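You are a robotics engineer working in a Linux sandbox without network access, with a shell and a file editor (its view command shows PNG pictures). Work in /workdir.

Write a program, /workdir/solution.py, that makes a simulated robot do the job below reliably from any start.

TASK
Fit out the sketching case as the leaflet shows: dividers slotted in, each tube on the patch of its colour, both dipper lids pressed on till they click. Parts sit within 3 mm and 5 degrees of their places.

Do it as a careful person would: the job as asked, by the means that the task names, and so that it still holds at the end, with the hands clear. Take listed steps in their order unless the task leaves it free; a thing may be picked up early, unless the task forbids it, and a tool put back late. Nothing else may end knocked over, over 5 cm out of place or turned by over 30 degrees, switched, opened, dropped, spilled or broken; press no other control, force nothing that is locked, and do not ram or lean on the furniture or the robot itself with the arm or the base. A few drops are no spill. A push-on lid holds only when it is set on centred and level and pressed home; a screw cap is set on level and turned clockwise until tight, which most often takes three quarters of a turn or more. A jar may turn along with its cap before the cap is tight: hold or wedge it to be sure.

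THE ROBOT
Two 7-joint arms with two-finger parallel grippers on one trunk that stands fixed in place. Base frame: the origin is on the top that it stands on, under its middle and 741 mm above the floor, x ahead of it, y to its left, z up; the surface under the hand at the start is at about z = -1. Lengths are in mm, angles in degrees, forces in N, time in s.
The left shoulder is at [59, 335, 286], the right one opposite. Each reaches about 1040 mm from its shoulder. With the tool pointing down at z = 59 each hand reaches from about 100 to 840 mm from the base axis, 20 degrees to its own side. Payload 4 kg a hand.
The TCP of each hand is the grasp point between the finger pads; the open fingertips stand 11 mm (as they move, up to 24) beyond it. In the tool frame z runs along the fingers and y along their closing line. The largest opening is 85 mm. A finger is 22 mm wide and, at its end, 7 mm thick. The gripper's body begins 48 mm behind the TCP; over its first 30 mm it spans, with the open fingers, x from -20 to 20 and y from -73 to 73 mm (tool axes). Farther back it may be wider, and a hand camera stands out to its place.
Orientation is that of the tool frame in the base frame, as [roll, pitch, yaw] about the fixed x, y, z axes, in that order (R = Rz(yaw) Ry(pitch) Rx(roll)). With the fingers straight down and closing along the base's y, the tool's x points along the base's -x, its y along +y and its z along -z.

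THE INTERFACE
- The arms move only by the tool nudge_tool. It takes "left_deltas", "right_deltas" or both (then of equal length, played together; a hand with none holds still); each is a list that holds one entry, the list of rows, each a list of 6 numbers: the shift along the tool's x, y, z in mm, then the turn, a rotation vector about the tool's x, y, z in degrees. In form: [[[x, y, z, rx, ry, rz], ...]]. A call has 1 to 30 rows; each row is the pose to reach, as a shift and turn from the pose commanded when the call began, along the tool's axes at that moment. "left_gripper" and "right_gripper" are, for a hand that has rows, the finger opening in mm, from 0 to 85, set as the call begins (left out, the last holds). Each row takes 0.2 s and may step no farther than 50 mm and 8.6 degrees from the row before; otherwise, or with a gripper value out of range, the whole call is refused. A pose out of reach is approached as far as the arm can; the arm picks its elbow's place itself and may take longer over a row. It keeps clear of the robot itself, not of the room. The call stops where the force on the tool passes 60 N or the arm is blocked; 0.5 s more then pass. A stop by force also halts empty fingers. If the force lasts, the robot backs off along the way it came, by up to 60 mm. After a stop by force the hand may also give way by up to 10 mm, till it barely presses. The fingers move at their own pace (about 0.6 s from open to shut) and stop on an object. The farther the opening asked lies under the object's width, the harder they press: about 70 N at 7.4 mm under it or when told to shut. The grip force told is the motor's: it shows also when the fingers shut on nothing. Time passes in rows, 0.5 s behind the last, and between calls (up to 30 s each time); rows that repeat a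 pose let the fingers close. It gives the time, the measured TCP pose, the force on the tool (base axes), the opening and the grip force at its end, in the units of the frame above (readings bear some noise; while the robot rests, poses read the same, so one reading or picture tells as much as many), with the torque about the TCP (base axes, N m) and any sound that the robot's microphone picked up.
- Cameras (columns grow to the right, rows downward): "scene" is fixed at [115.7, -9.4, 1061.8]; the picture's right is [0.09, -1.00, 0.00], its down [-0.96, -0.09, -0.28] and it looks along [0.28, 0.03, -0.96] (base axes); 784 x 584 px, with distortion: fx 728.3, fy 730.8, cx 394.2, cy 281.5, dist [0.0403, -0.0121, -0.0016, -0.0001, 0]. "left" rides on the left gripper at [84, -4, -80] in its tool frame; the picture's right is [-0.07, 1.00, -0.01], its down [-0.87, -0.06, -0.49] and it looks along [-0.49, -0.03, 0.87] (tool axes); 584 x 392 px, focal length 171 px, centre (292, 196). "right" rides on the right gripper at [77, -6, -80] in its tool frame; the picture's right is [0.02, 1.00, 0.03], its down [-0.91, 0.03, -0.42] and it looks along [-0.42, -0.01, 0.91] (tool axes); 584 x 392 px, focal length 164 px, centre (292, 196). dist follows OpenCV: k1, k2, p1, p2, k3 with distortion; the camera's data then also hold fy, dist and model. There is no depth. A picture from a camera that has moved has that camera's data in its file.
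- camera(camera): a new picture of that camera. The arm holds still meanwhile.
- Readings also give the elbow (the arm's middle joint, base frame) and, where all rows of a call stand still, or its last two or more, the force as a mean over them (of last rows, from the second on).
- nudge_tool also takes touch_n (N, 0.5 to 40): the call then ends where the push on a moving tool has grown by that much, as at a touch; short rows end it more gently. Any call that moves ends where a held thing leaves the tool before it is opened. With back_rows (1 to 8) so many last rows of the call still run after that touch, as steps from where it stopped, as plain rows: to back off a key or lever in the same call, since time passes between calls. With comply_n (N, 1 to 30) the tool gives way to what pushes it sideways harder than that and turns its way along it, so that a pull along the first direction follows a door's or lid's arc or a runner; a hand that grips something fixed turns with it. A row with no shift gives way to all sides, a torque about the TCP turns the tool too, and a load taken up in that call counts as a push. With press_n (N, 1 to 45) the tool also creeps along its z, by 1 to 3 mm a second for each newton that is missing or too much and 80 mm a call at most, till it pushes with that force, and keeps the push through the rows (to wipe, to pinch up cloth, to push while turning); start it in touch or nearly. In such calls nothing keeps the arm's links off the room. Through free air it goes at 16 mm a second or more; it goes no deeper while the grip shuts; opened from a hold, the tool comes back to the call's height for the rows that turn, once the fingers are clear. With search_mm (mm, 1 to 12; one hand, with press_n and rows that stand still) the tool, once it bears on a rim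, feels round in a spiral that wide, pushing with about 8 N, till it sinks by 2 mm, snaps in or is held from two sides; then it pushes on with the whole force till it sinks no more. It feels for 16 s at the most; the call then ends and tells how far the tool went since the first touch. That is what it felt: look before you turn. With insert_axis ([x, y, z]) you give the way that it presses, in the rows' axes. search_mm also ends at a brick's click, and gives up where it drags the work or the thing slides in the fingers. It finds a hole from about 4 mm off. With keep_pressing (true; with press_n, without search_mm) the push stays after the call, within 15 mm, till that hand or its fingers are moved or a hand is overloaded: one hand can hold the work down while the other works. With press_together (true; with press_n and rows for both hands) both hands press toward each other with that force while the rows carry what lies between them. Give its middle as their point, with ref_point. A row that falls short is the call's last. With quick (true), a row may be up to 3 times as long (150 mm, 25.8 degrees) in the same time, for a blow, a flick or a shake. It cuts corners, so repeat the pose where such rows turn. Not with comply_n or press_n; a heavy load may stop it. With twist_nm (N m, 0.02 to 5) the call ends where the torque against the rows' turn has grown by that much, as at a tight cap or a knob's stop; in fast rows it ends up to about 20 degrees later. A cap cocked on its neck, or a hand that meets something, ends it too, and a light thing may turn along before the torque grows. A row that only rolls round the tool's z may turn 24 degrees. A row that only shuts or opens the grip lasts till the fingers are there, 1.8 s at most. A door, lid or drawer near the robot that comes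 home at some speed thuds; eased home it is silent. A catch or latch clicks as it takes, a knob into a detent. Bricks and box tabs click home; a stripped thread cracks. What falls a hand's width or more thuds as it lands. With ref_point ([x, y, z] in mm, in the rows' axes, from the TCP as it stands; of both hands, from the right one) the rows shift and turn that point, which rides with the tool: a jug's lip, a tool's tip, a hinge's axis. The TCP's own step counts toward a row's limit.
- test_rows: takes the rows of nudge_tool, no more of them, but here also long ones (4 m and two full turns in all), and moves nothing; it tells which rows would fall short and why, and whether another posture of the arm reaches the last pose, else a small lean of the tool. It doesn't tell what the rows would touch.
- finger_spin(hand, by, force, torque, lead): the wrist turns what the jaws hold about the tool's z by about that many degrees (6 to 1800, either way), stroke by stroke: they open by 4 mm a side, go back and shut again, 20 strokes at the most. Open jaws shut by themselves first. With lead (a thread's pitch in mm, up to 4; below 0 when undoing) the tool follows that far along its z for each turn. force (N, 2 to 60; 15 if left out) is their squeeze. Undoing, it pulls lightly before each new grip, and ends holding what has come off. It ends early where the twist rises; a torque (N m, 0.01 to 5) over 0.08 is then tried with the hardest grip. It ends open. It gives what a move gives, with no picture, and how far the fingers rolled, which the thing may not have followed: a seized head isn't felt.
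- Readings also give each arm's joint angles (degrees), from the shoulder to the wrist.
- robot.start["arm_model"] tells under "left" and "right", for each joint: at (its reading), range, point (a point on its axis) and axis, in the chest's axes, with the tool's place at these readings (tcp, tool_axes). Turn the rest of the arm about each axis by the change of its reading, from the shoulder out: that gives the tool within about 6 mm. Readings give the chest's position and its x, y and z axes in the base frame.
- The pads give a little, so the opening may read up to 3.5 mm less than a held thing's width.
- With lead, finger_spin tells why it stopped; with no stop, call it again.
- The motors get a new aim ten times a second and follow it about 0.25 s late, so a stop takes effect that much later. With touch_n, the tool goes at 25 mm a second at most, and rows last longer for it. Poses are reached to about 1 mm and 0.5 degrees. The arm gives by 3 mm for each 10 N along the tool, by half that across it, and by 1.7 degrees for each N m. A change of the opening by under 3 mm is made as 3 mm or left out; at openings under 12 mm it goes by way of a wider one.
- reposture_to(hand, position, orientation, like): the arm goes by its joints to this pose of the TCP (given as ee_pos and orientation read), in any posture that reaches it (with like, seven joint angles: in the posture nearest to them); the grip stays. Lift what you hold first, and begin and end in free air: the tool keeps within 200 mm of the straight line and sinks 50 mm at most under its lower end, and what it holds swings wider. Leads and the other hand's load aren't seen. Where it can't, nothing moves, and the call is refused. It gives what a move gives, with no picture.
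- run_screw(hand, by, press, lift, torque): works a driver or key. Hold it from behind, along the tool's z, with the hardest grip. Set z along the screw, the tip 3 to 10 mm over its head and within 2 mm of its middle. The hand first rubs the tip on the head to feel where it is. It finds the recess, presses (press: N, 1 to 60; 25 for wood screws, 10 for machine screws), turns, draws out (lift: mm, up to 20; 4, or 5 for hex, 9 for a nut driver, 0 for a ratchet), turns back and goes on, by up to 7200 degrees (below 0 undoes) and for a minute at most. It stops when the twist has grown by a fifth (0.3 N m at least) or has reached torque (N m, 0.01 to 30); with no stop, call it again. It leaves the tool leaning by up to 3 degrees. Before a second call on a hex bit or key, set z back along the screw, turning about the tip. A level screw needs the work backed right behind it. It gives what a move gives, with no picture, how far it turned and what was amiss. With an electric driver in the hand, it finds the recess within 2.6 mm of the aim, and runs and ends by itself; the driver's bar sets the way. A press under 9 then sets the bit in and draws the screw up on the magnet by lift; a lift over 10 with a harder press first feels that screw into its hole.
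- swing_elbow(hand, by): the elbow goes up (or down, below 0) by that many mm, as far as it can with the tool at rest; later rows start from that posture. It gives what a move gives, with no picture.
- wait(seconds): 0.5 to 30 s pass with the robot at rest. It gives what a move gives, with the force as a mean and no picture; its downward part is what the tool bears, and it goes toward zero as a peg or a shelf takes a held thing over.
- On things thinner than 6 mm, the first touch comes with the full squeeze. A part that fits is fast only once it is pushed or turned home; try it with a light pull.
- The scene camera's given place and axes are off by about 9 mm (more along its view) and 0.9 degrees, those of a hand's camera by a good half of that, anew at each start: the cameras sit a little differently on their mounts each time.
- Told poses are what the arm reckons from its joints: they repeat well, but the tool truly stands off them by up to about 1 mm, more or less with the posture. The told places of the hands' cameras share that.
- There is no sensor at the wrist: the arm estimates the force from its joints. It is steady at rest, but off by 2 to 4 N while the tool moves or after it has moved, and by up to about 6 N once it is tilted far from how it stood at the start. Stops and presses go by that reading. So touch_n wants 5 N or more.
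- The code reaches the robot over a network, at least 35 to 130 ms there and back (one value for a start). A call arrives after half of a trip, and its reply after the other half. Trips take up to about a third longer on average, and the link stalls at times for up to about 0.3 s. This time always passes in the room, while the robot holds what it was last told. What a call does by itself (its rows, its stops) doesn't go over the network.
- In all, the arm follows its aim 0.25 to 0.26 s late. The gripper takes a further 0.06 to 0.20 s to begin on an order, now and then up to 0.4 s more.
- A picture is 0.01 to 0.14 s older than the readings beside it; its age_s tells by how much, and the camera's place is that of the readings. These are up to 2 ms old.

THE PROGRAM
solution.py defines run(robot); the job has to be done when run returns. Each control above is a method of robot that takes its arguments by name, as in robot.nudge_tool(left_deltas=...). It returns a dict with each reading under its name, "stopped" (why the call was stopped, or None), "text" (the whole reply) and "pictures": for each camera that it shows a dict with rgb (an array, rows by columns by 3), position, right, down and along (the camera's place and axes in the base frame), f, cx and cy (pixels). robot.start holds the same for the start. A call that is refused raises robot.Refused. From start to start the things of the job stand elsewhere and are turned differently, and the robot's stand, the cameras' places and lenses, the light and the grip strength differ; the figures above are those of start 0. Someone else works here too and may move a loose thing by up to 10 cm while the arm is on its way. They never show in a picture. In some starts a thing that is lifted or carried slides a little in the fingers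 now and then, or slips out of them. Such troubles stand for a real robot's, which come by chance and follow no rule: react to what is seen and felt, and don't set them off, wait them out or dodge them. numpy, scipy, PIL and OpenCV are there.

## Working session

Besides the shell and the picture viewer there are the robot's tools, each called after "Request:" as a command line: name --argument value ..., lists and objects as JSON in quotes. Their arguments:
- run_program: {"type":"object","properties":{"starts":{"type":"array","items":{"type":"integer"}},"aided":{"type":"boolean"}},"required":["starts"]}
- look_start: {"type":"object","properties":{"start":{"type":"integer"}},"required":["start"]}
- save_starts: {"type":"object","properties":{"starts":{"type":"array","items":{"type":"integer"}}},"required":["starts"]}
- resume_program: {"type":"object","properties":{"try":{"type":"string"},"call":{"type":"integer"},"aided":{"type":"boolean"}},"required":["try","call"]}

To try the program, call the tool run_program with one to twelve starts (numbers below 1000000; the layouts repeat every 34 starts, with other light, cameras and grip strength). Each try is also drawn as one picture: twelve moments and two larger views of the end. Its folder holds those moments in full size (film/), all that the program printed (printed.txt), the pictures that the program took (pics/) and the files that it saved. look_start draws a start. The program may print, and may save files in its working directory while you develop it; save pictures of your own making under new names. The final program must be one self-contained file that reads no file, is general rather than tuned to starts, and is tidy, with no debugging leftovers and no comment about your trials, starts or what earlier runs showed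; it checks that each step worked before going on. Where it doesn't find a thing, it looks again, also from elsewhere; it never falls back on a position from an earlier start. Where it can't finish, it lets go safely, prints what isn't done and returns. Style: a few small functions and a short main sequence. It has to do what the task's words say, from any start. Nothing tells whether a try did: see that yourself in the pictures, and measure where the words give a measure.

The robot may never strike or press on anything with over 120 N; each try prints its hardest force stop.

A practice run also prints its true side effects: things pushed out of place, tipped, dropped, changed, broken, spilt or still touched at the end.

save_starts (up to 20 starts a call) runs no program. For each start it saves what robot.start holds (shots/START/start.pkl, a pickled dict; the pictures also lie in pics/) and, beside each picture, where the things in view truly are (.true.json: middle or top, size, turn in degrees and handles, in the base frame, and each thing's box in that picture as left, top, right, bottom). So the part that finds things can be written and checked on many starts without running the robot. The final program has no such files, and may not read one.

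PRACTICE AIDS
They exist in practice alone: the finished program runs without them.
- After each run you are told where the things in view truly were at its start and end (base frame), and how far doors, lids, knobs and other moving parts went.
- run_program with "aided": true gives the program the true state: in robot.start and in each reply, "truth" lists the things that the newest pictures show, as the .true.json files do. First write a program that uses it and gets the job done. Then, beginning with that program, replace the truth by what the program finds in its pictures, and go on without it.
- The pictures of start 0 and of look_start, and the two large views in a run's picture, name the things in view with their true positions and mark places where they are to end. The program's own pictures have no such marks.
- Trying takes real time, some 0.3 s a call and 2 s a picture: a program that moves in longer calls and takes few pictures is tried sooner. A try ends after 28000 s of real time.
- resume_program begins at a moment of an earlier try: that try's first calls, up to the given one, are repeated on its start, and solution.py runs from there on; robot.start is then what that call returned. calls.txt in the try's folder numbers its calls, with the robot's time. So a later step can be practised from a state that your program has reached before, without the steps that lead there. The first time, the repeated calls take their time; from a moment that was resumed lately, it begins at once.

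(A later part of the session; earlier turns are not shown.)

View /workdir/v/a.png

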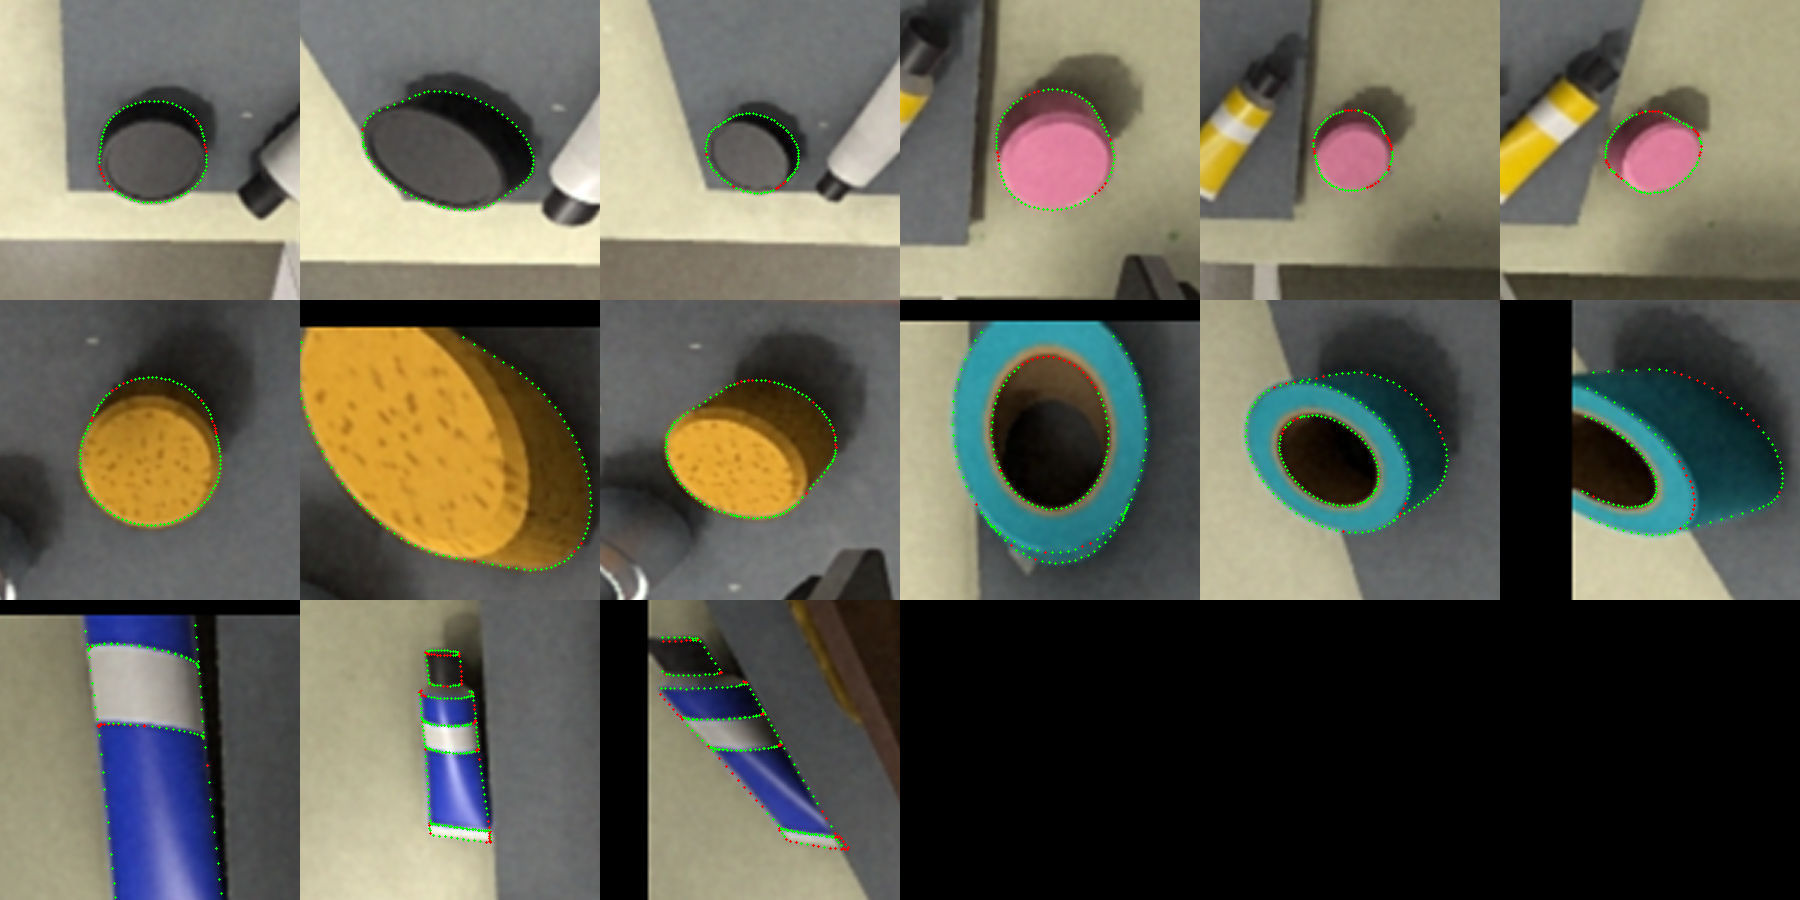

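```bash
cd /workdir && ls && wc -l src/*.py && cat src/a_geometry.py src/b_vision.py
```

```text
build.py
cal0.pkl
cal1.pkl
cal2.pkl
coarse.pkl
ed.py
exp
found.pkl
geo.py
lib.py
mont.py
pics
runs
shots
sight.pkl
solution.py
src
start0
t1.py
t10.py
t11.py
t12.py
t13.py
t2.py
t3.py
t4.py
t5.py
t6.py
t7.py
t8.py
t9.py
t_cal.py
t_coarse.py
t_ortho.py
t_show.py
tab.py
v
  141 src/a_geometry.py
  181 src/b_vision.py
   17 src/b_zdebug.py
   72 src/c_parts.py
  120 src/collect.py
   84 src/d_search.py
  190 src/e_arm.py
   68 src/explib.py
   66 src/f_bench.py
  939 total
"""Fit out the sketching case.

Every part is found by fitting its shape to the edges in the hand cameras' pictures. It is
looked at again before it is gripped, in the fingers, and once it has been set down.
Lengths are in mm, angles in degrees; a pose is a 4 x 4 matrix.
"""
import itertools

import cv2
import numpy as np
from scipy.spatial import ConvexHull
from scipy.spatial.transform import Rotation

UP = np.array([0., 0., 1.])


class Trouble(Exception):
    """A step did not work out; the message tells what was seen or felt."""


# ---------------------------------------------------------------- geometry

def shift(x=0., y=0., z=0.):
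    pose = np.eye(4)
    pose[:3, 3] = x, y, z
    return pose


def turn(x=0., y=0., z=0.):
    pose = np.eye(4)
    pose[:3, :3] = cv2.Rodrigues(np.radians([x, y, z], dtype=float))[0]
    return pose


def rotvec(pose):
    return Rotation.from_matrix(pose[:3, :3]).as_rotvec(degrees=True)


def inverse(pose):
    return np.linalg.inv(pose)


def moved(pose, points):
    return np.asarray(points, float) @ pose[:3, :3].T + pose[:3, 3]


def norm(vectors):
    return np.linalg.norm(vectors, axis=-1)


def unit(vectors):
    return vectors / np.maximum(norm(vectors), 1e-9)[..., None]


def heading(vector):
    return np.degrees(np.arctan2(vector[1], vector[0]))


def wrap(angle):
    return (angle + 180) % 360 - 180


def ramp(value, zero, one):
    return np.clip((value - zero) / (one - zero), 0, 1)


def swing(a, b):
    """The least turn that takes direction a to direction b, as a rotation vector."""
    axis = np.cross(a, b)
    return unit(axis) * np.degrees(np.arctan2(norm(axis), np.dot(a, b)))


def box(xs, ys, zs):
    return np.array(list(itertools.product(xs, ys, zs)), float)


def lathe(*rings, sides=24):
    """Corners of a body round the z axis, from rings of (z, radius) or (z, radius in x, radius in y)."""
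    angles = np.linspace(0, 2 * np.pi, sides, endpoint=False)
    return np.array([[ring[1] * np.cos(a), ring[-1] * np.sin(a), ring[0]] for ring in rings for a in angles])


class Shape:
    """A union of convex solids, each given as (colour, corners), with sample points on their edges."""

    def __init__(self, solids, scale=1.):
        self.colours = [colour for colour, _ in solids]
        self.hulls = [ConvexHull(scale * np.array(corners)) for _, corners in solids]
        faces = [np.unique(hull.equations.round(6), axis=0) for hull in self.hulls]
        self.faces = np.vstack(faces)
        self.first_faces = np.cumsum([0] + [len(f) for f in faces[:-1]])
        self.corners = np.vstack([hull.points for hull in self.hulls])
        samples = [(k, *sample) for k, hull in enumerate(self.hulls) for sample in self.edge_samples(hull)]
        owner, points, along, sides, spacing = map(np.array, zip(*samples))
        keep = ((self.distances(points) < .02).sum(1) == 1) & np.array([bool(c) for c in self.colours])[owner]
        self.owner, self.points, self.along, self.sides, self.spacing = (
            a[keep] for a in (owner, points, along, sides, spacing))
        self.sharp = (self.sides[:, 0] * self.sides[:, 1]).sum(1) < .6

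    @staticmethod
    def edge_samples(hull):
        for face, k in zip(*np.nonzero(hull.neighbors > np.arange(len(hull.simplices))[:, None])):
            sides = hull.equations[[face, hull.neighbors[face, k]], :3]
            if sides[0] @ sides[1] < .99999:
                a, b = hull.points[np.delete(hull.simplices[face], k)]
                count = int(np.ceil(norm(b - a) ** .65))
                for part in (np.arange(count) + .5) / count:
                    yield a + (b - a) * part, unit(b - a), sides, norm(b - a) / count

    def distances(self, points):
        """About how far each point lies outside each solid."""
        return np.maximum.reduceat(points @ self.faces[:, :3].T + self.faces[:, 3], self.first_faces, 1)

    def hides(self, eye, points, margin=-.05):
        """Whether the line of sight to each point passes through a solid, grown by the margin."""
        a = self.faces[:, :3] @ eye + self.faces[:, 3] - margin
        b = points @ self.faces[:, :3].T + self.faces[:, 3] - margin
        crossing = a / np.where(a == b, 1e-9, a - b)
        enter = np.maximum.reduceat(np.where(a > 0, np.where(b > 0, 2, crossing), 0), self.first_faces, 1)
        leave = np.minimum.reduceat(np.where((a <= 0) & (b > 0), crossing, 1), self.first_faces, 1)
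        return (enter < leave).any(1)


class Thing:
    """A shape at a pose in the base frame."""

    def __init__(self, shape, pose):
        self.shape, self.pose = shape, pose

    @property
    def position(self):
        return self.pose[:3, 3]

    def distance(self, points):
        return self.shape.distances(moved(inverse(self.pose), points)).min(1)

    def hides(self, eye, points, margin=-.05):
        back = inverse(self.pose)
        return self.shape.hides(moved(back, eye), moved(back, points), margin)


# ---------------------------------------------------------------- pictures

HUES = {  # hue, its tolerance, least saturation, greatest saturation
    'yellow': (50, 12, .5, 1), 'red': (0, 14, .45, 1), 'blue': (232, 22, .35, 1), 'green': (125, 28, .3, 1),
    'pink': (335, 20, .15, .65), 'teal': (180, 22, .3, 1), 'orange': (34, 12, .5, 1), 'maroon': (335, 22, .35, 1),
    'birch': (40, 16, .12, .55), 'beech': (27, 12, .36, 1), 'walnut': (18, 20, .25, 1), 'brass': (37, 14, .42, 1)}
PAD = Shape([(None, box([-12, 12], [-8.5, 8.5], [-60, 1]))])
PALM = Shape([(None, box([-21, 21], [-80, 80], [-140, -36]))])


def fingertip(opening):
    """How far the fingertips stand beyond the TCP."""
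    return 24.5 - 13 * ((opening - 12) / 73) ** 2


def likeness(rgb, colour):
    """How well pixels match a named colour, from 0 to 1."""
    hsv = cv2.cvtColor(np.float32(rgb).reshape(1, -1, 3), cv2.COLOR_RGB2HSV).reshape(rgb.shape)
    hue, saturation, value = np.moveaxis(hsv, -1, 0)
    if colour == 'black':
        return ramp(value, 105, 65) * ramp(saturation * value, 32, 16)
    if colour == 'white':
        return ramp(value, 110, 170) * ramp(saturation, .24, .12)
    if colour == 'steel':
        return ramp(saturation * value, 50, 25)
    middle, spread, least, most = HUES[colour]
    return (ramp(abs(wrap(hue - middle)), 1.5 * spread, .7 * spread) * ramp(value, 12, 30)
            * ramp(saturation, least - .08, least + .08) * ramp(saturation, most + .16, most))


class View:
    """A picture of a hand camera, with the place it was taken from and the things that block it."""

    def __init__(self, picture, tool, opening, lens):
        self.lens, self.tool = lens, tool
        self.rgb = cv2.GaussianBlur(np.float32(picture['rgb']), (0, 0), .7)
        self.focal, self.centre = picture['f'], np.array([picture['cx'], picture['cy']]) - .5
        self.told = shift(*picture['position'])
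        self.told[:3, :3] = np.transpose([picture['right'], picture['down'], picture['along']])
        tips = tool @ shift(z=fingertip(opening))
        self.blockers = [Thing(PALM, tips)] + [Thing(PAD, tips @ shift(y=side * (opening / 2 + 7.5)))
                                               for side in (-1, 1)]

    @property
    def pose(self):
        return self.told @ self.lens.mount

    def project(self, points):
        local = moved(inverse(self.pose), points)
        return local[..., :2] / np.maximum(local[..., 2:], 1e-3) * self.focal + self.centre

    def sees(self, points, others=()):
        pixels = self.project(points)
        seen = ((pixels > 3) & (pixels < np.array(self.rgb.shape[1::-1]) - 4)).all(1)
        for thing in (*self.blockers, *others):
            seen[seen] = ~thing.hides(self.pose[:3, 3], points[seen], .6)
        return seen

    def colours(self, pixels):
        pixels = np.float32(np.clip(pixels, -9, 9999))
        rgb = cv2.remap(self.rgb, pixels, None, cv2.INTER_CUBIC, borderMode=cv2.BORDER_REPLICATE)
        return rgb.clip(0, 255) * self.lens.balance


class Lens:
    """What has been learnt about a hand camera: its offset from the told place, and its white balance."""

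    def __init__(self):
        self.mount, self.balance = np.eye(4), np.ones(3, np.float32)


class Outline:
    """The edges of a thing that show in a view, each sample matched to the best edge near it in the picture."""

    def __init__(self, thing, view, reach, others=()):
        shape, eye = thing.shape, view.pose[:3, 3]
        facing = np.einsum('nkj,nj->nk', shape.sides, moved(inverse(thing.pose), eye) - shape.points) > 0
        rim = facing[:, 0] != facing[:, 1]
        index = np.flatnonzero(rim | facing.all(1) & shape.sharp & (reach < 2.5))
        points = moved(thing.pose, shape.points[index])
        seen = view.sees(points, others) & ~thing.hides(eye, points)
        index, self.points, self.view = index[seen], points[seen], view
        self.index, self.rim, self.pixels = index, rim[index], view.project(self.points)
        step = view.project(moved(thing.pose, shape.points[index] + .1 * shape.along[index])) - self.pixels
        out = view.project(moved(thing.pose, shape.points[index] + .1 * shape.sides[index].sum(1))) - self.pixels
        self.across = unit(step)[:, ::-1] * [1, -1]
        self.across *= np.where((self.across * out).sum(1) < 0, -1, 1)[:, None]
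        self.length = np.minimum(10 * norm(step) * shape.spacing[index], 2.) / 2
        self.offset = self.strength = self.match = np.zeros(len(index))
        if len(index):
            self.search(np.array(shape.colours)[shape.owner[index]], unit(step), reach)

    def search(self, colours, along, reach):
        offsets = np.arange(-reach - 2.5, reach + 2.6, .5)
        line = self.pixels[:, None] + offsets[:, None] * self.across[:, None]
        before, middle, after = (self.view.colours(line + k * along[:, None]) for k in (-1, 0, 1))
        rgb = (before + middle + after) / 3
        like = np.zeros(rgb.shape[:2])
        for colour in set(colours):
            like[colours == colour] = likeness(rgb[colours == colour], colour)
        slope = norm(rgb[:, 4:-2] - rgb[:, 2:-4])
        left, peak, right = slope[:, :-2], slope[:, 1:-1], slope[:, 2:]
        clear = np.maximum(peak - .7 * norm(after - before)[:, 4:-4], 0) * (peak >= left) * (peak > right)
        strength = clear ** 2 / (clear ** 2 + 50)
        inside, outside, offsets = like[:, :-8], like[:, 8:], offsets[4:-4]
        fitting = np.where(self.rim[:, None], (.15 + inside) * (1.3 - outside), 1)
        merit = strength * clear ** .3 * fitting * np.exp(-.5 * (offsets / reach) ** 2)
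        best = np.arange(len(merit)), merit.argmax(1)
        bend = np.minimum(left[best] - 2 * peak[best] + right[best], -1e-6)
        self.offset = offsets[best[1]] + np.clip(.25 * (left[best] - right[best]) / bend, -.25, .25)
        self.strength, self.match = strength[best], inside[best]

    def weights(self, tolerance):
        return self.length * self.strength * (.3 + .7 * self.match) / (1 + (self.offset / tolerance) ** 2)

    def gradients(self):
        """Pixels across the edge for each mm that a sample point moves along the base's axes."""
        pose = self.view.pose
        local = moved(inverse(pose), self.points)
        inward = -(self.across * local[:, :2]).sum(1) / local[:, 2]
        return (np.c_[self.across, inward] * self.view.focal / local[:, 2:]) @ pose[:3, :3].T


def sensitivity(pose, points, gradients):
    """Pixels across each edge for a mm or degree that the points move along or about the pose's axes."""
    local = gradients @ pose[:3, :3]
    return np.c_[local, np.radians(np.cross(moved(inverse(pose), points), local))]


def nudged(pose, step):
    return pose @ shift(*step[:3]) @ turn(*step[3:6])


def difference(a, b):
    """The step that nudges pose a to pose b."""
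    relative = inverse(a) @ b
    return np.r_[relative[:3, 3], rotvec(relative)]


def robust_step(rows, outlines, reach, drift, leeway):
    """The step that best explains the outlines' offsets, the unknowns being expected within their leeway."""
    offsets = np.concatenate([o.offset for o in outlines])
    trust = np.concatenate([o.weights(np.inf) for o in outlines])
    stiffness, step = 1 / np.square(leeway), np.zeros(len(leeway))
    for tolerance in np.geomspace(reach / 1.5, max(reach / 6, .3), 5):
        weighted = rows.T * trust / (1 + ((offsets - rows @ step) / tolerance) ** 2) ** 2
        normal = weighted @ rows + np.diag(stiffness)
        step = np.linalg.solve(normal, weighted @ offsets - stiffness * drift)
    return step, np.sqrt(np.diag(inverse(normal)))


def fit(shape, pose, views, leeway, reaches=(6, 4, 3, 2, 1.5), others=()):
    """The thing near a pose that best fits the views, with the share of its outline that they bear out."""
    thing = Thing(shape, pose)
    for reach in reaches:
        outlines = [Outline(thing, view, reach, others) for view in views]
        rows = np.vstack([sensitivity(thing.pose, o.points, o.gradients()) for o in outlines])
        step, thing.doubt = robust_step(rows, outlines, reach, difference(pose, thing.pose), leeway)
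        thing.pose = nudged(thing.pose, step)
    misfit = np.concatenate([o.offset for o in outlines]) - rows @ step
    length = np.concatenate([o.length * o.rim for o in outlines])
    borne = np.concatenate([o.weights(np.inf) * o.rim for o in outlines]) * ramp(abs(misfit), 1.2, .5)
    thing.support = borne.sum() / (length.sum() + 5)
    return thing


def calibrate(solids, scale, pose, views, reaches, leeway):
    """Fit the case, its scale and the mount of the views' camera together."""
    lens, case = views[0].lens, Thing(Shape(solids, scale), pose)
    for reach in reaches:
        outlines = [Outline(case, view, reach) for view in views]
        rows = np.vstack([np.c_[sensitivity(case.pose, o.points, o.gradients()),
                                -sensitivity(o.view.pose, o.points, o.gradients()),
                                (o.gradients() * (o.points - case.position)).sum(1)] for o in outlines])
        drift = np.r_[difference(pose, case.pose), difference(np.eye(4), lens.mount), 0]
        step, _ = robust_step(rows, outlines, reach, drift, leeway)
        lens.mount, scale = nudged(lens.mount, step[6:]), scale * (1 + step[12])
        case = Thing(Shape(solids, scale), nudged(case.pose, step))
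    return case, scale
```

```bash
cd /workdir && cat src/b_zdebug.py src/c_parts.py src/d_search.py
```

```text
import pickle, time, re  #D
np.set_printoptions(suppress=True, precision=2, linewidth=250)  #D
LOG, SEEN, STATE = [], [], {}  #D
def log(*a):  #D
    if not LOG: LOG.append(open('log.txt', 'w'))  #D
    print(*[re.sub(r' +', ' ', str(np.round(x, 2) if isinstance(x, (float, np.floating)) else x)) for x in a], file=LOG[0], flush=True)  #D
def trace(arm, reply):  #D
    STATE['reply'] = reply  #D
    if reply['t'] > 0: STATE['calls'] = STATE.get('calls', 0) + 1  #D
    known = ('left', 'right', 'chest', 'text', 'pictures', 'stopped', 'truth', 'arm_model')  #D
    extra = {k: v for k, v in reply.items() if k != 't' and not k.startswith(known)}  #D
    at = arm.pose if arm.room is None else inverse(arm.room.pose) @ arm.pose  #D
    log('   .', STATE.get('calls'), arm.name[0], 't', reply['t'], at[:3, 3], 'az', heading(at[:, 0]), swing(-UP, at[:3, 2])[:2], 'F', arm.force, 'M', arm.torque, 'w', arm.opening, arm.squeeze, 'J', arm.joints.round().astype(int), arm.stopped or '', extra or '')  #D
def record(arm, view):  #D
    STATE['calls'] = view.number = STATE.get('calls', 0) + 1  #D
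    SEEN.append(dict(n=view.number, hand=arm.name, tool=arm.pose, w=arm.opening))  #D
    log('   . %d picture' % view.number)  #D
# ---------------------------------------------------------------- the kit, at a scale of 1
# The case's frame lies in the middle of its floor, x away from the handle, y toward the yellow patch.

PAINTS = ('yellow', 'red', 'blue', 'green', 'white')
COLUMNS = 52.56 * np.array([2, 1, 0, -1, -2])
SHORT_SLOTS = 52.56 * np.array([-1.5, -.5, .5, 1.5])
LONG_SLOTS = (-52.73, .93)
TUBE_ROW, CELL_ROW, WALL_TOP, BOARD, TABLE = 55.64, -25.9, 28.57, -5.5, -17.5


def spans(half_length, gaps, half_gap):
    ends = [-half_length, *(gap + side * half_gap for gap in gaps for side in (-1, 1)), half_length]
    return list(zip(ends[::2], ends[1::2]))


def lying(*rings):
    return lathe(*rings, sides=16)[:, [2, 0, 1]]


def divider(colour, half_length, notches, side, chamfer):
    """A plate with notches in its upper (side 1) or lower (side -1) edge."""
    solids = [(colour, box([-half_length, half_length], [-1.9, 1.9], [-11.2 * side, -.55 * side]))]
    for a, b in spans(half_length, notches, 2.68):
        cut_a, cut_b = (chamfer * (side < 0 or abs(end) < half_length) for end in (a, b))
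        outline = [(a, -.55), (b, -.55), (b, 9.2), (b - cut_b, 11.2), (a + cut_a, 11.2), (a, 9.2)]
        solids.append((colour, [(x, y, side * z) for x, z in outline for y in (-1.9, 1.9)]))
    return solids


def walls():
    height = [.25, WALL_TOP]
    solids = [box(xs, [-134.28, 134.28], height) for xs in ([-118.69, -108.48], [113.2, 118.69])]
    solids += [box([108.48, 113.2], ys, height) for ys in spans(134.28, SHORT_SLOTS, 2.62)]
    for side in (-1, 1):
        solids.append(box([-118.69, 118.69], [side * 134.28, side * 139.89], height))
        solids += [box(xs, [side * 129.57, side * 134.28], height) for xs in spans(108.48, LONG_SLOTS, 2.62)]
    return [('walnut', solid) for solid in solids]


def tube(colour):
    return [(colour, lying((-39.4, 17, .9), (-5, 15, 8.2), (28.4, 11.9))),
            ('white', box([-46, -39.5], [-17, 17], [-.9, .9])),
            (None, lying((28.5, 11.4), (33, 7))), ('black', lying((33, 7.2), (46, 7.2)))]


PATCHES = [(colour, box(TUBE_ROW + np.array([-46.33, 46.33]), [y - 18.98, y + 18.98], [-.04, 0]))
           for colour, y in zip(PAINTS, COLUMNS)]
SOLIDS = {
    'long divider': divider('birch', 133, SHORT_SLOTS, 1, .85),
    'short divider': divider('beech', 86.43, (-78.08, -24.45), -1, 1.75),
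    **{paint + ' tube': tube(paint) for paint in PAINTS},
    'dipper': [('steel', lathe((-15.5, 20), (8.5, 20), (10.5, 17.7))), ('steel', lathe((10.5, 17.7), (15.7, 17.7))),
               ('steel', lathe((15.75, 16.1), (15.79, 16.1)))],
    'lid': [('black', lathe((-6.5, 20.5), (6.5, 20.5)))],
    'soap': [('pink', lathe((-12, 20.5), (10, 20.5), (12, 18.5)))],
    'tape': [('teal', lathe((-12, 21), (12, 21))), ('walnut', lathe((12.05, 12.5), (12.09, 12.5)))],
    'sponge': [('orange', lathe((-13, 21), (11, 21), (13, 19)))],
    'brush': [('maroon', lying((-81.5, 3.4), (-72, 4.55), (15, 4.5), (33.6, 4.1))),
              ('brass', lying((33.7, 4.2), (60.6, 3.25))), ('beech', lying((60.6, 3.25), (70, 3.25), (81.2, .3)))]}


class Kind:
    """One sort of part, at the kit's scale."""

    def __init__(self, name, scale):
        self.name, self.family, self.shape = name, name.split()[-1], Shape(SOLIDS[name], scale)
        self.half = self.shape.corners.max(0)
        self.round = self.family not in ('divider', 'tube', 'brush')
        tilt = turn(y=-8 if self.family == 'tube' else 0)
        self.rest = shift(z=-moved(tilt, self.shape.corners)[:, 2].min()) @ tilt


# ---------------------------------------------------------------- finding parts

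GRID = 1.5


def edge_field(image, noise):
    """The edges of an image as two maps (cosine and sine of twice their direction), fading out at the noise."""
    gx, gy = (cv2.Sobel(image, -1, 1 - k, k, scale=.25).reshape(*image.shape[:2], -1) for k in (0, 1))
    energy = (gx * gx + gy * gy).sum(2) + noise ** 2
    return [(gx * gx - gy * gy).sum(2) / energy, 2 * (gx * gy).sum(2) / energy]


def plan_maps(views, frame, extent, colours):
    """Edges and colours in the frame's xy plane, as a mean over the views: sharp for what lies in that plane."""
    xs, ys = np.meshgrid(*(np.arange(-half, half, GRID) for half in extent))
    points = moved(frame, np.dstack([xs, ys, 0 * xs]))
    coarse, total, weights = points[2::5, 2::5], 0, .05
    for view in views:
        rays = view.pose[:3, 3] - coarse
        weight = view.sees(coarse.reshape(-1, 3)).reshape(coarse.shape[:2]) * ramp(rays[..., 2] / norm(rays) ** 3, 2e-6, 2e-5)
        weight = cv2.resize(np.float32(weight), xs.shape[::-1])
        rgb = view.colours(view.project(points))
        total = total + weight * np.array(edge_field(rgb, 12) + [likeness(rgb, colour) for colour in colours])
        weights = weights + weight
    return points, np.float32(total / weights)


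def templates(shape, colours, attitude):
    """What the plan maps should show of a shape in that attitude, as one filter for each map."""
    half = int(norm(shape.corners).max() / GRID) + 6
    masks, edges = {colour: np.zeros((2 * half + 1,) * 2, np.float32) for colour in colours}, 0
    for colour, hull in zip(shape.colours, shape.hulls):
        if colour in masks:
            mask = np.zeros((2 * half + 1,) * 2, np.uint8)
            corners = np.int32(16 * (moved(attitude, hull.points)[:, :2] / GRID + half))
            mask = np.float32(cv2.fillConvexPoly(mask, cv2.convexHull(corners), 255, cv2.LINE_AA, 4)) / 255
            masks[colour], edges = np.maximum(masks[colour], mask), edges + np.array(edge_field(mask, .7))
    filters, area = list(edges / np.hypot(*edges).sum()), sum(mask.sum() ** .5 for mask in masks.values())
    for colour, mask in masks.items():
        ring = cv2.dilate(mask, np.ones((9, 9))) - mask
        contrast = 0 if colour == 'steel' else .7
        filters.append((mask / mask.sum() - contrast * ring / ring.sum()) * mask.sum() ** .5 / area)
    return filters


def sightings(kind, views, frame, extent, attitudes, count):
    """The likeliest poses for a part in one of the attitudes, within an area round the frame, best first."""
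    colours = sorted({colour for colour in kind.shape.colours if colour})
    focus = kind.half[2] if kind.round or kind.family == 'divider' else 0
    maps, scores = {}, []
    for attitude in attitudes:
        height = round(moved(attitude, [0, 0, focus])[2])
        if height not in maps:
            points, maps[height] = plan_maps(views, frame @ shift(z=height), extent, colours)
        scores.append(sum(cv2.filter2D(m, -1, f, borderType=cv2.BORDER_CONSTANT)
                          for m, f in zip(maps[height], templates(kind.shape, colours, attitude))))
    best, which, found = np.max(scores, 0), np.argmax(scores, 0), []
    for _ in range(count):
        peak = np.unravel_index(best.argmax(), best.shape)
        pose = frame @ shift(*moved(inverse(frame), points[peak])[:2]) @ attitudes[which[peak]]
        found.append((best[peak], pose))
        best[(abs(moved(inverse(pose), points)[..., :2]) < .6 * kind.half[:2] + 8).all(2)] = -1
    return found


def nearest_views(views, point, count=6):
    seeing = [view for view in views if view.sees(point + box([-12, 12], [-12, 12], [0])).all()]
    return sorted(seeing, key=lambda view: norm(view.pose[:3, 3] - point))[:count]


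def identify(kind, pose, views, frame, others):
    """The best fit of a part near a sighting, be it level or leaning over an edge."""
    views, leeway = nearest_views(views, pose[:3, 3]), [8, 8, 6, 12, 12, .01 if kind.round else 10]
    if len(views) < 2:
        return None
    pivot = shift(*moved(pose, [0, 0, kind.half[2] * kind.round]))
    leans = [(0, 0, 0)] + [frame[:3, axis] * angle for axis in (0, 1) for angle in (-20, 20)]
    tries = [fit(kind.shape, pivot @ turn(*lean) @ inverse(pivot) @ pose, views, leeway, reaches, others)
             for lean, reaches in [(leans[0], (3, 2, 1.5))] + [(lean, (7, 5, 3, 2)) for lean in leans]]
    part = fit(kind.shape, max(tries, key=lambda thing: thing.support).pose, views, leeway, (3, 2, 2, 1.5), others)
    part.kind, part.views = kind, views
    return part
```

```bash
cd /workdir && cat src/e_arm.py src/f_bench.py
```

```text
# ---------------------------------------------------------------- the arms

WRIST = np.array([[0, 0, -310, 52], [0, 0, -255, 46], [0, 0, -205, 46], [0, 0, -160, 46], [0, 0, -110, 40],
                  [45, 0, -185, 45], [92, -4, -92, 26]], float)  # balls round the wrist and camera: x, y, z, radius
POST = np.array([[0, 0, 10, 55], [0, 0, 70, 60], [-20, 0, 200, 40], [-40, 0, 320, 40]], float)


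def pointing_down(azimuth, lean=0.):
    """The tool's attitude with its camera on the side of that azimuth, leaning toward the camera."""
    return turn(z=azimuth) @ turn(y=-lean) @ turn(x=180)


def finger_points(opening):
    """Points on the outside of the fingers and their links, in the tool's frame."""
    half, tip = opening / 2, fingertip(opening)
    rows = [(11, half + out, tip - back) for out in (0, 7) for back in (0, 12, 24, 36)]
    rows += [(7, half + out, tip - back) for out, back in ((11.5, 4), (13.5, 8), (13.5, 18), (14, 30))]
    rows += [(15, half + 33, tip - 42), (15, 61.5 + .28 * half, -63), (15, 61.5 + .28 * half, -72)]
    return np.array([(k * x, side * y, z) for x, y, z in rows for k in (-1, 0, 1) for side in (-1, 1)])


def gap(balls, others):
    return (norm(balls[:, None, :3] - others[:, :3]) - balls[:, None, 3] - others[:, 3]).min()


class Arm:
    """One arm: its readings, its model, and moves that keep clear of the room and of the other arm."""

    def __init__(self, robot, name):
        self.robot, self.name, self.side, self.lens = robot, name, 1 if name == 'left' else -1, Lens()
        self.model = {key: np.array(value, float) for key, value in robot.start['arm_model'][name].items()}
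        self.chest = np.array(robot.start['chest position'])
        self.shoulder = self.chest + self.model['point'][0]
        self.column = np.array([[*self.shoulder[:2], z, 50] for z in range(0, 300, 35)])
        self.room, self.clutter, self.partner, self.load = None, None, None, np.zeros((0, 3))
        self.read(robot.start)

    def read(self, reply):
        def own(key):
            return np.array(reply[f'{self.name}_{key}'], float)
        self.pose = shift(*own('ee_pos'))
        self.pose[:3, :3] = Rotation.from_euler('xyz', own('orientation'), degrees=True).as_matrix()
        self.joints, self.force, self.torque = own('joint angles'), own('contact_force'), own('ft_torque')
        self.opening, self.squeeze = float(own('width')), float(own('finger_force'))
        self.stopped, self.text = reply['stopped'], reply['text']
        trace(self, reply)  #D

    def view_from(self, picture):
        return View(picture, self.pose, self.opening, self.lens)

    def picture(self):
        view = self.view_from(self.robot.camera(camera=self.name)['pictures'][self.name])
        record(self, view)  #D
        return view

    def chain(self, joints):
        """The tool's pose, and a point on each joint's axis with its direction."""
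        pose, points, axes = shift(*self.chest), [], []
        for point, axis, angle in zip(self.model['point'], self.model['axis'], joints - self.model['at']):
            points.append(moved(pose, point))
            axes.append(pose[:3, :3] @ axis)
            pose = pose @ shift(*point) @ turn(*axis * angle) @ shift(*-point)
        tool = shift(*self.model['tcp'])
        tool[:3, :3] = self.model['tool_axes'].T
        return pose @ tool, np.array(points), np.array(axes)

    def solve(self, pose, joints):
        """Joint angles near the given ones that reach the pose well inside their ranges, or None."""
        mobility = np.array([1, 1, .2, 1, .7, 1, 1])
        for _ in range(20):
            tool, points, axes = self.chain(joints)
            error = np.r_[pose[:3, 3] - tool[:3, 3], 300 * np.radians(rotvec(pose @ inverse(tool)))]
            if norm(error) < .5:
                joints = wrap(joints)
                low, high = self.model['range'].T
                return joints if (joints > low + [4, 4, 4, 16, 4, 4, 4]).all() and (joints < high - 4).all() else None
            jacobian = np.r_[np.cross(axes, tool[:3, 3] - points).T, 300 * axes.T] * mobility
            step = jacobian.T @ np.linalg.solve(jacobian @ jacobian.T + 50 * np.eye(6), error)
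            joints = joints + np.degrees(mobility * step) * min(1, .5 / abs(step).max())
        return None

    def balls(self, joints):
        """Balls that cover the arm's links, and balls that cover the hand and what it holds."""
        tool, points, _ = self.chain(joints)
        links = np.c_[np.r_[np.linspace(points[1], points[3], 8)[2:], np.linspace(points[3], points[5], 6)],
                      np.linspace(62, 48, 12)]
        fine = np.r_[finger_points(self.opening), self.load]
        return links, np.c_[moved(tool, np.r_[WRIST[:, :3], fine]), np.r_[WRIST[:, 3], np.zeros(len(fine))]]

    def clearances(self, joints):
        """The free space round the links and round the hand."""
        robot = np.vstack([*self.partner.balls(self.partner.joints), self.partner.column, POST])
        links, hand = self.balls(joints)
        return [min((self.room.distance(balls[:, :3]) - balls[:, 3]).min(), gap(balls, others) - 12)
                for balls, others in ((links, robot), (hand, np.r_[robot, self.column]))]

    def posture(self, pose, margin=15):
        """Joint angles that reach the pose with that much free space, or None."""
        azimuth = heading(moved(pose, WRIST[0, :3]) - self.shoulder)
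        upright = turn(*swing(pose[:3, 2], -UP)) @ pose
        roll = self.side * wrap(azimuth - heading(upright[:, 0]))
        best, most = None, 5
        for twist in (0, 15, -20, 35, -40, 55):
            joints = self.solve(pose, np.array([-self.side * azimuth - .8 * twist, 35, twist, 100, 0, 45, roll]))
            if joints is not None:
                links, hand = self.clearances(joints)
                if hand < margin:
                    return None
                if links > most:
                    best, most = joints, links
                if most > 45:
                    break
        return best

    def way_is_free(self, *stops):
        def free_space(joints):
            hand = self.balls(joints)[1]
            return np.r_[self.clearances(joints), (self.clutter.distance(hand[:, :3]) - hand[:, 3]).min()]
        needed = np.minimum(np.minimum(free_space(stops[0]), free_space(stops[-1])) - 2, [25, 15, 5])
        return all((free_space(joints) > needed).all() for a, b in zip(stops, stops[1:])
                   for joints in np.linspace(a, b, int(abs(b - a).max() / 6) + 3))

    def routes(self, goal):
        """Ways to a posture: the direct one first, then by places above the middle of the work."""
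        yield [goal]
        for place in ((0, 60, 150), (-60, -120, 150), (-60, 0, 260), (-60, 120, 380), (0, -150, 380)):
            over = moved(self.room.pose, place)
            hub = self.posture(shift(*over) @ pointing_down(heading(over - self.shoulder)))
            if hub is not None:
                first, last = np.r_[hub[:6], self.joints[6]], np.r_[hub[:6], goal[6]]
                yield [(first + last) / 2, goal]
                yield [first, last, goal]

    def travel(self, pose, joints=None):
        """Go through free air to a pose."""
        joints = self.posture(pose) if joints is None else joints
        if joints is None:
            raise Trouble('the place is out of reach')
        if abs(joints - self.joints).max() < 12 and self.way_is_free(self.joints, joints):
            return self.move(pose)
        for route in self.routes(joints):
            if self.way_is_free(self.joints, *route):
                try:
                    for stop in route:
                        self.reposture(pose if stop is joints else self.chain(stop)[0], stop)
                    return None
                except self.robot.Refused as refusal:
                    log('refused', refusal)  #D
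                    continue
        raise Trouble('the arm has no free way')

    def reposture(self, pose, joints):
        angles = Rotation.from_matrix(pose[:3, :3]).as_euler('xyz', degrees=True)
        self.read(self.robot.reposture_to(hand=self.name, position=pose[:3, 3].tolist(),
                                          orientation=angles.tolist(), like=joints.tolist()))
        if self.stopped:
            raise Trouble(self.stopped)

    def play(self, rows, **options):
        self.read(self.robot.nudge_tool(**{self.name + '_deltas': [np.array(rows).tolist()]}, **options))

    def feel(self, *poses, speed=200., **options):
        """Go straight through the poses, as far as the tool gets."""
        rows = []
        for start, goal in zip((self.pose, *poses), poses):
            step = difference(start, goal)
            count = min(int(max(norm(step[:3]) / (.2 * speed), norm(step[3:]) / 8)) + 1, 29 // len(poses))
            rows += [difference(self.pose, nudged(start, step * (k + 1) / count)) for k in range(count)]
        self.play(rows + rows[-1:], **options)

    def move(self, *poses, **options):
        """Go straight through the poses, to the end."""
        self.feel(*poses, **options)
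        if self.stopped or norm(difference(self.pose, poses[-1])[:3]) > 15:
            raise Trouble(self.stopped or 'the arm fell short')

    def grip(self, opening):
        self.play(np.zeros((1, 6)), **{self.name + '_gripper': float(np.clip(opening, 0, 85))})

    def look(self, target, distance, azimuth, lean=0., spread=(0, 30, -30, 60, -60, 100, -100, 140, -140)):
        """A picture of a point from about that side, as a list that is empty if no such pose is in reach."""
        for extra in spread:
            pose = shift(*target) @ pointing_down(azimuth + extra, lean) @ shift(.17 * distance - 80, 0, 80 - distance)
            joints = self.posture(pose, 20)
            if joints is not None:
                self.travel(pose, joints)
                return [self.picture()]
        return []


# ---------------------------------------------------------------- the bench

ROOM = Shape([  # what the arms keep out of, round the middle of the board: wall, leaflet, cabinet
    (None, box([-2000, 2000], [432, 900], [-900, 2000])),
    (None, np.r_[box([195, 440], [-265, 265], [TABLE]), box([328, 410], [-265, 265], [262])]),
    (None, box([120, 900], [-1200, -475], [-900, 170]))])
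CLUTTER = Shape([(None, box([-900, 900], [-900, 900], [-100, 42]))])


def spot_case(view):
    """A score and a rough pose for the case, from its coloured patches in one picture."""
    patches, frame = Shape(PATCHES[:4]), shift(450, 0, 12)
    points, maps = plan_maps([view], frame, (400, 400), PAINTS[:4])
    found = []
    for yaw in (*range(-15, 16, 3), *range(165, 196, 3)):
        filters = templates(patches, PAINTS[:4], turn(z=yaw))
        score = sum(cv2.filter2D(m, -1, f, borderType=cv2.BORDER_CONSTANT) for m, f in zip(maps[2:], filters[2:]))
        found.append((score.max(), shift(*points[np.unravel_index(score.argmax(), score.shape)]) @ turn(z=yaw)))
    return max(found, key=lambda entry: entry[0])


class Bench:
    """The arms, the case and the parts, as far as they are known."""

    def __init__(self, robot):
        self.arms = left, right = Arm(robot, 'left'), Arm(robot, 'right')
        left.partner, right.partner = right, left
        score, pose = max((spot_case(arm.view_from(robot.start['pictures'][arm.name])) for arm in self.arms),
                          key=lambda entry: entry[0])
        log('spot', score, pose[:3, 3], heading(pose[:, 0]))  #D
        self.scale, self.case = 1., Thing(None, pose)
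        self.set_board(pose)
        self.rack_arm, self.open_arm = (left, right) if pose[0, 0] > 0 else (right, left)
        self.outward = heading(pose[:, 0] * np.sign(pose[0, 0]))

    def set_board(self, pose):
        self.board = shift(*pose[:3, 3]) @ turn(z=heading(pose[:, 0]))
        for arm in self.arms:
            arm.room, arm.clutter = Thing(ROOM, self.board), Thing(CLUTTER, self.board)

    def park(self, arm):
        """Take an arm up and aside, out of the other one's way."""
        along = moved(inverse(self.board), arm.shoulder)[0] + 350 * np.sign(self.board[0, 0])
        place = moved(self.board, [along, 310 if arm is self.rack_arm else -400, 320])
        if norm(place - arm.pose[:3, 3]) > 10:
            arm.travel(shift(*place) @ pointing_down(self.outward))

    def calibrate(self, arm):
        """Look at the empty case from all sides, to learn its place and size and how the camera sits."""
        target = moved(self.case.pose, [35, 15, 0])
        azimuth, views = heading(target - arm.shoulder), []
        for distance, side, lean in ((260, 130, 10), (170, 90, 25), (170, 20, -10), (200, -60, 25), (170, -100, 0),
                                     (190, -150, 20)):
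            views += arm.look(target, distance, azimuth - arm.side * side, lean)
        case, scale = calibrate(PATCHES[:4], self.scale, self.case.pose, views, (20, 14, 10, 6, 4),
                                [30, 30, 15, .01, .01, 5, 4, 4, 6, .5, .5, .5, .002])
        case, scale = calibrate(PATCHES[:4], scale, case.pose, views, (4, 3, 2),
                                [30, 30, 15, .1, .1, 5, 8, 8, 12, 1, 1, 1, .1])
        white = moved(case.pose, scale * box(np.linspace(15, 85, 8), [-95, -100, -105], [0]))
        seen = np.median([view.colours(view.project(white)[None])[0] for view in views], (0, 1))
        arm.lens.balance = np.float32([185, 180, 170] / seen)
        self.case, self.scale = calibrate(PATCHES + walls(), scale, case.pose, views, (3, 2, 2, 1.5, 1.5),
                                          [30, 30, 15, .1, .1, 5, 8, 8, 12, 1, 1, 1, .1])
        log('cal', arm.name, len(views), self.case.position, rotvec(self.case.pose), '%.4f' % self.scale, difference(np.eye(4), arm.lens.mount), seen)  #D
```

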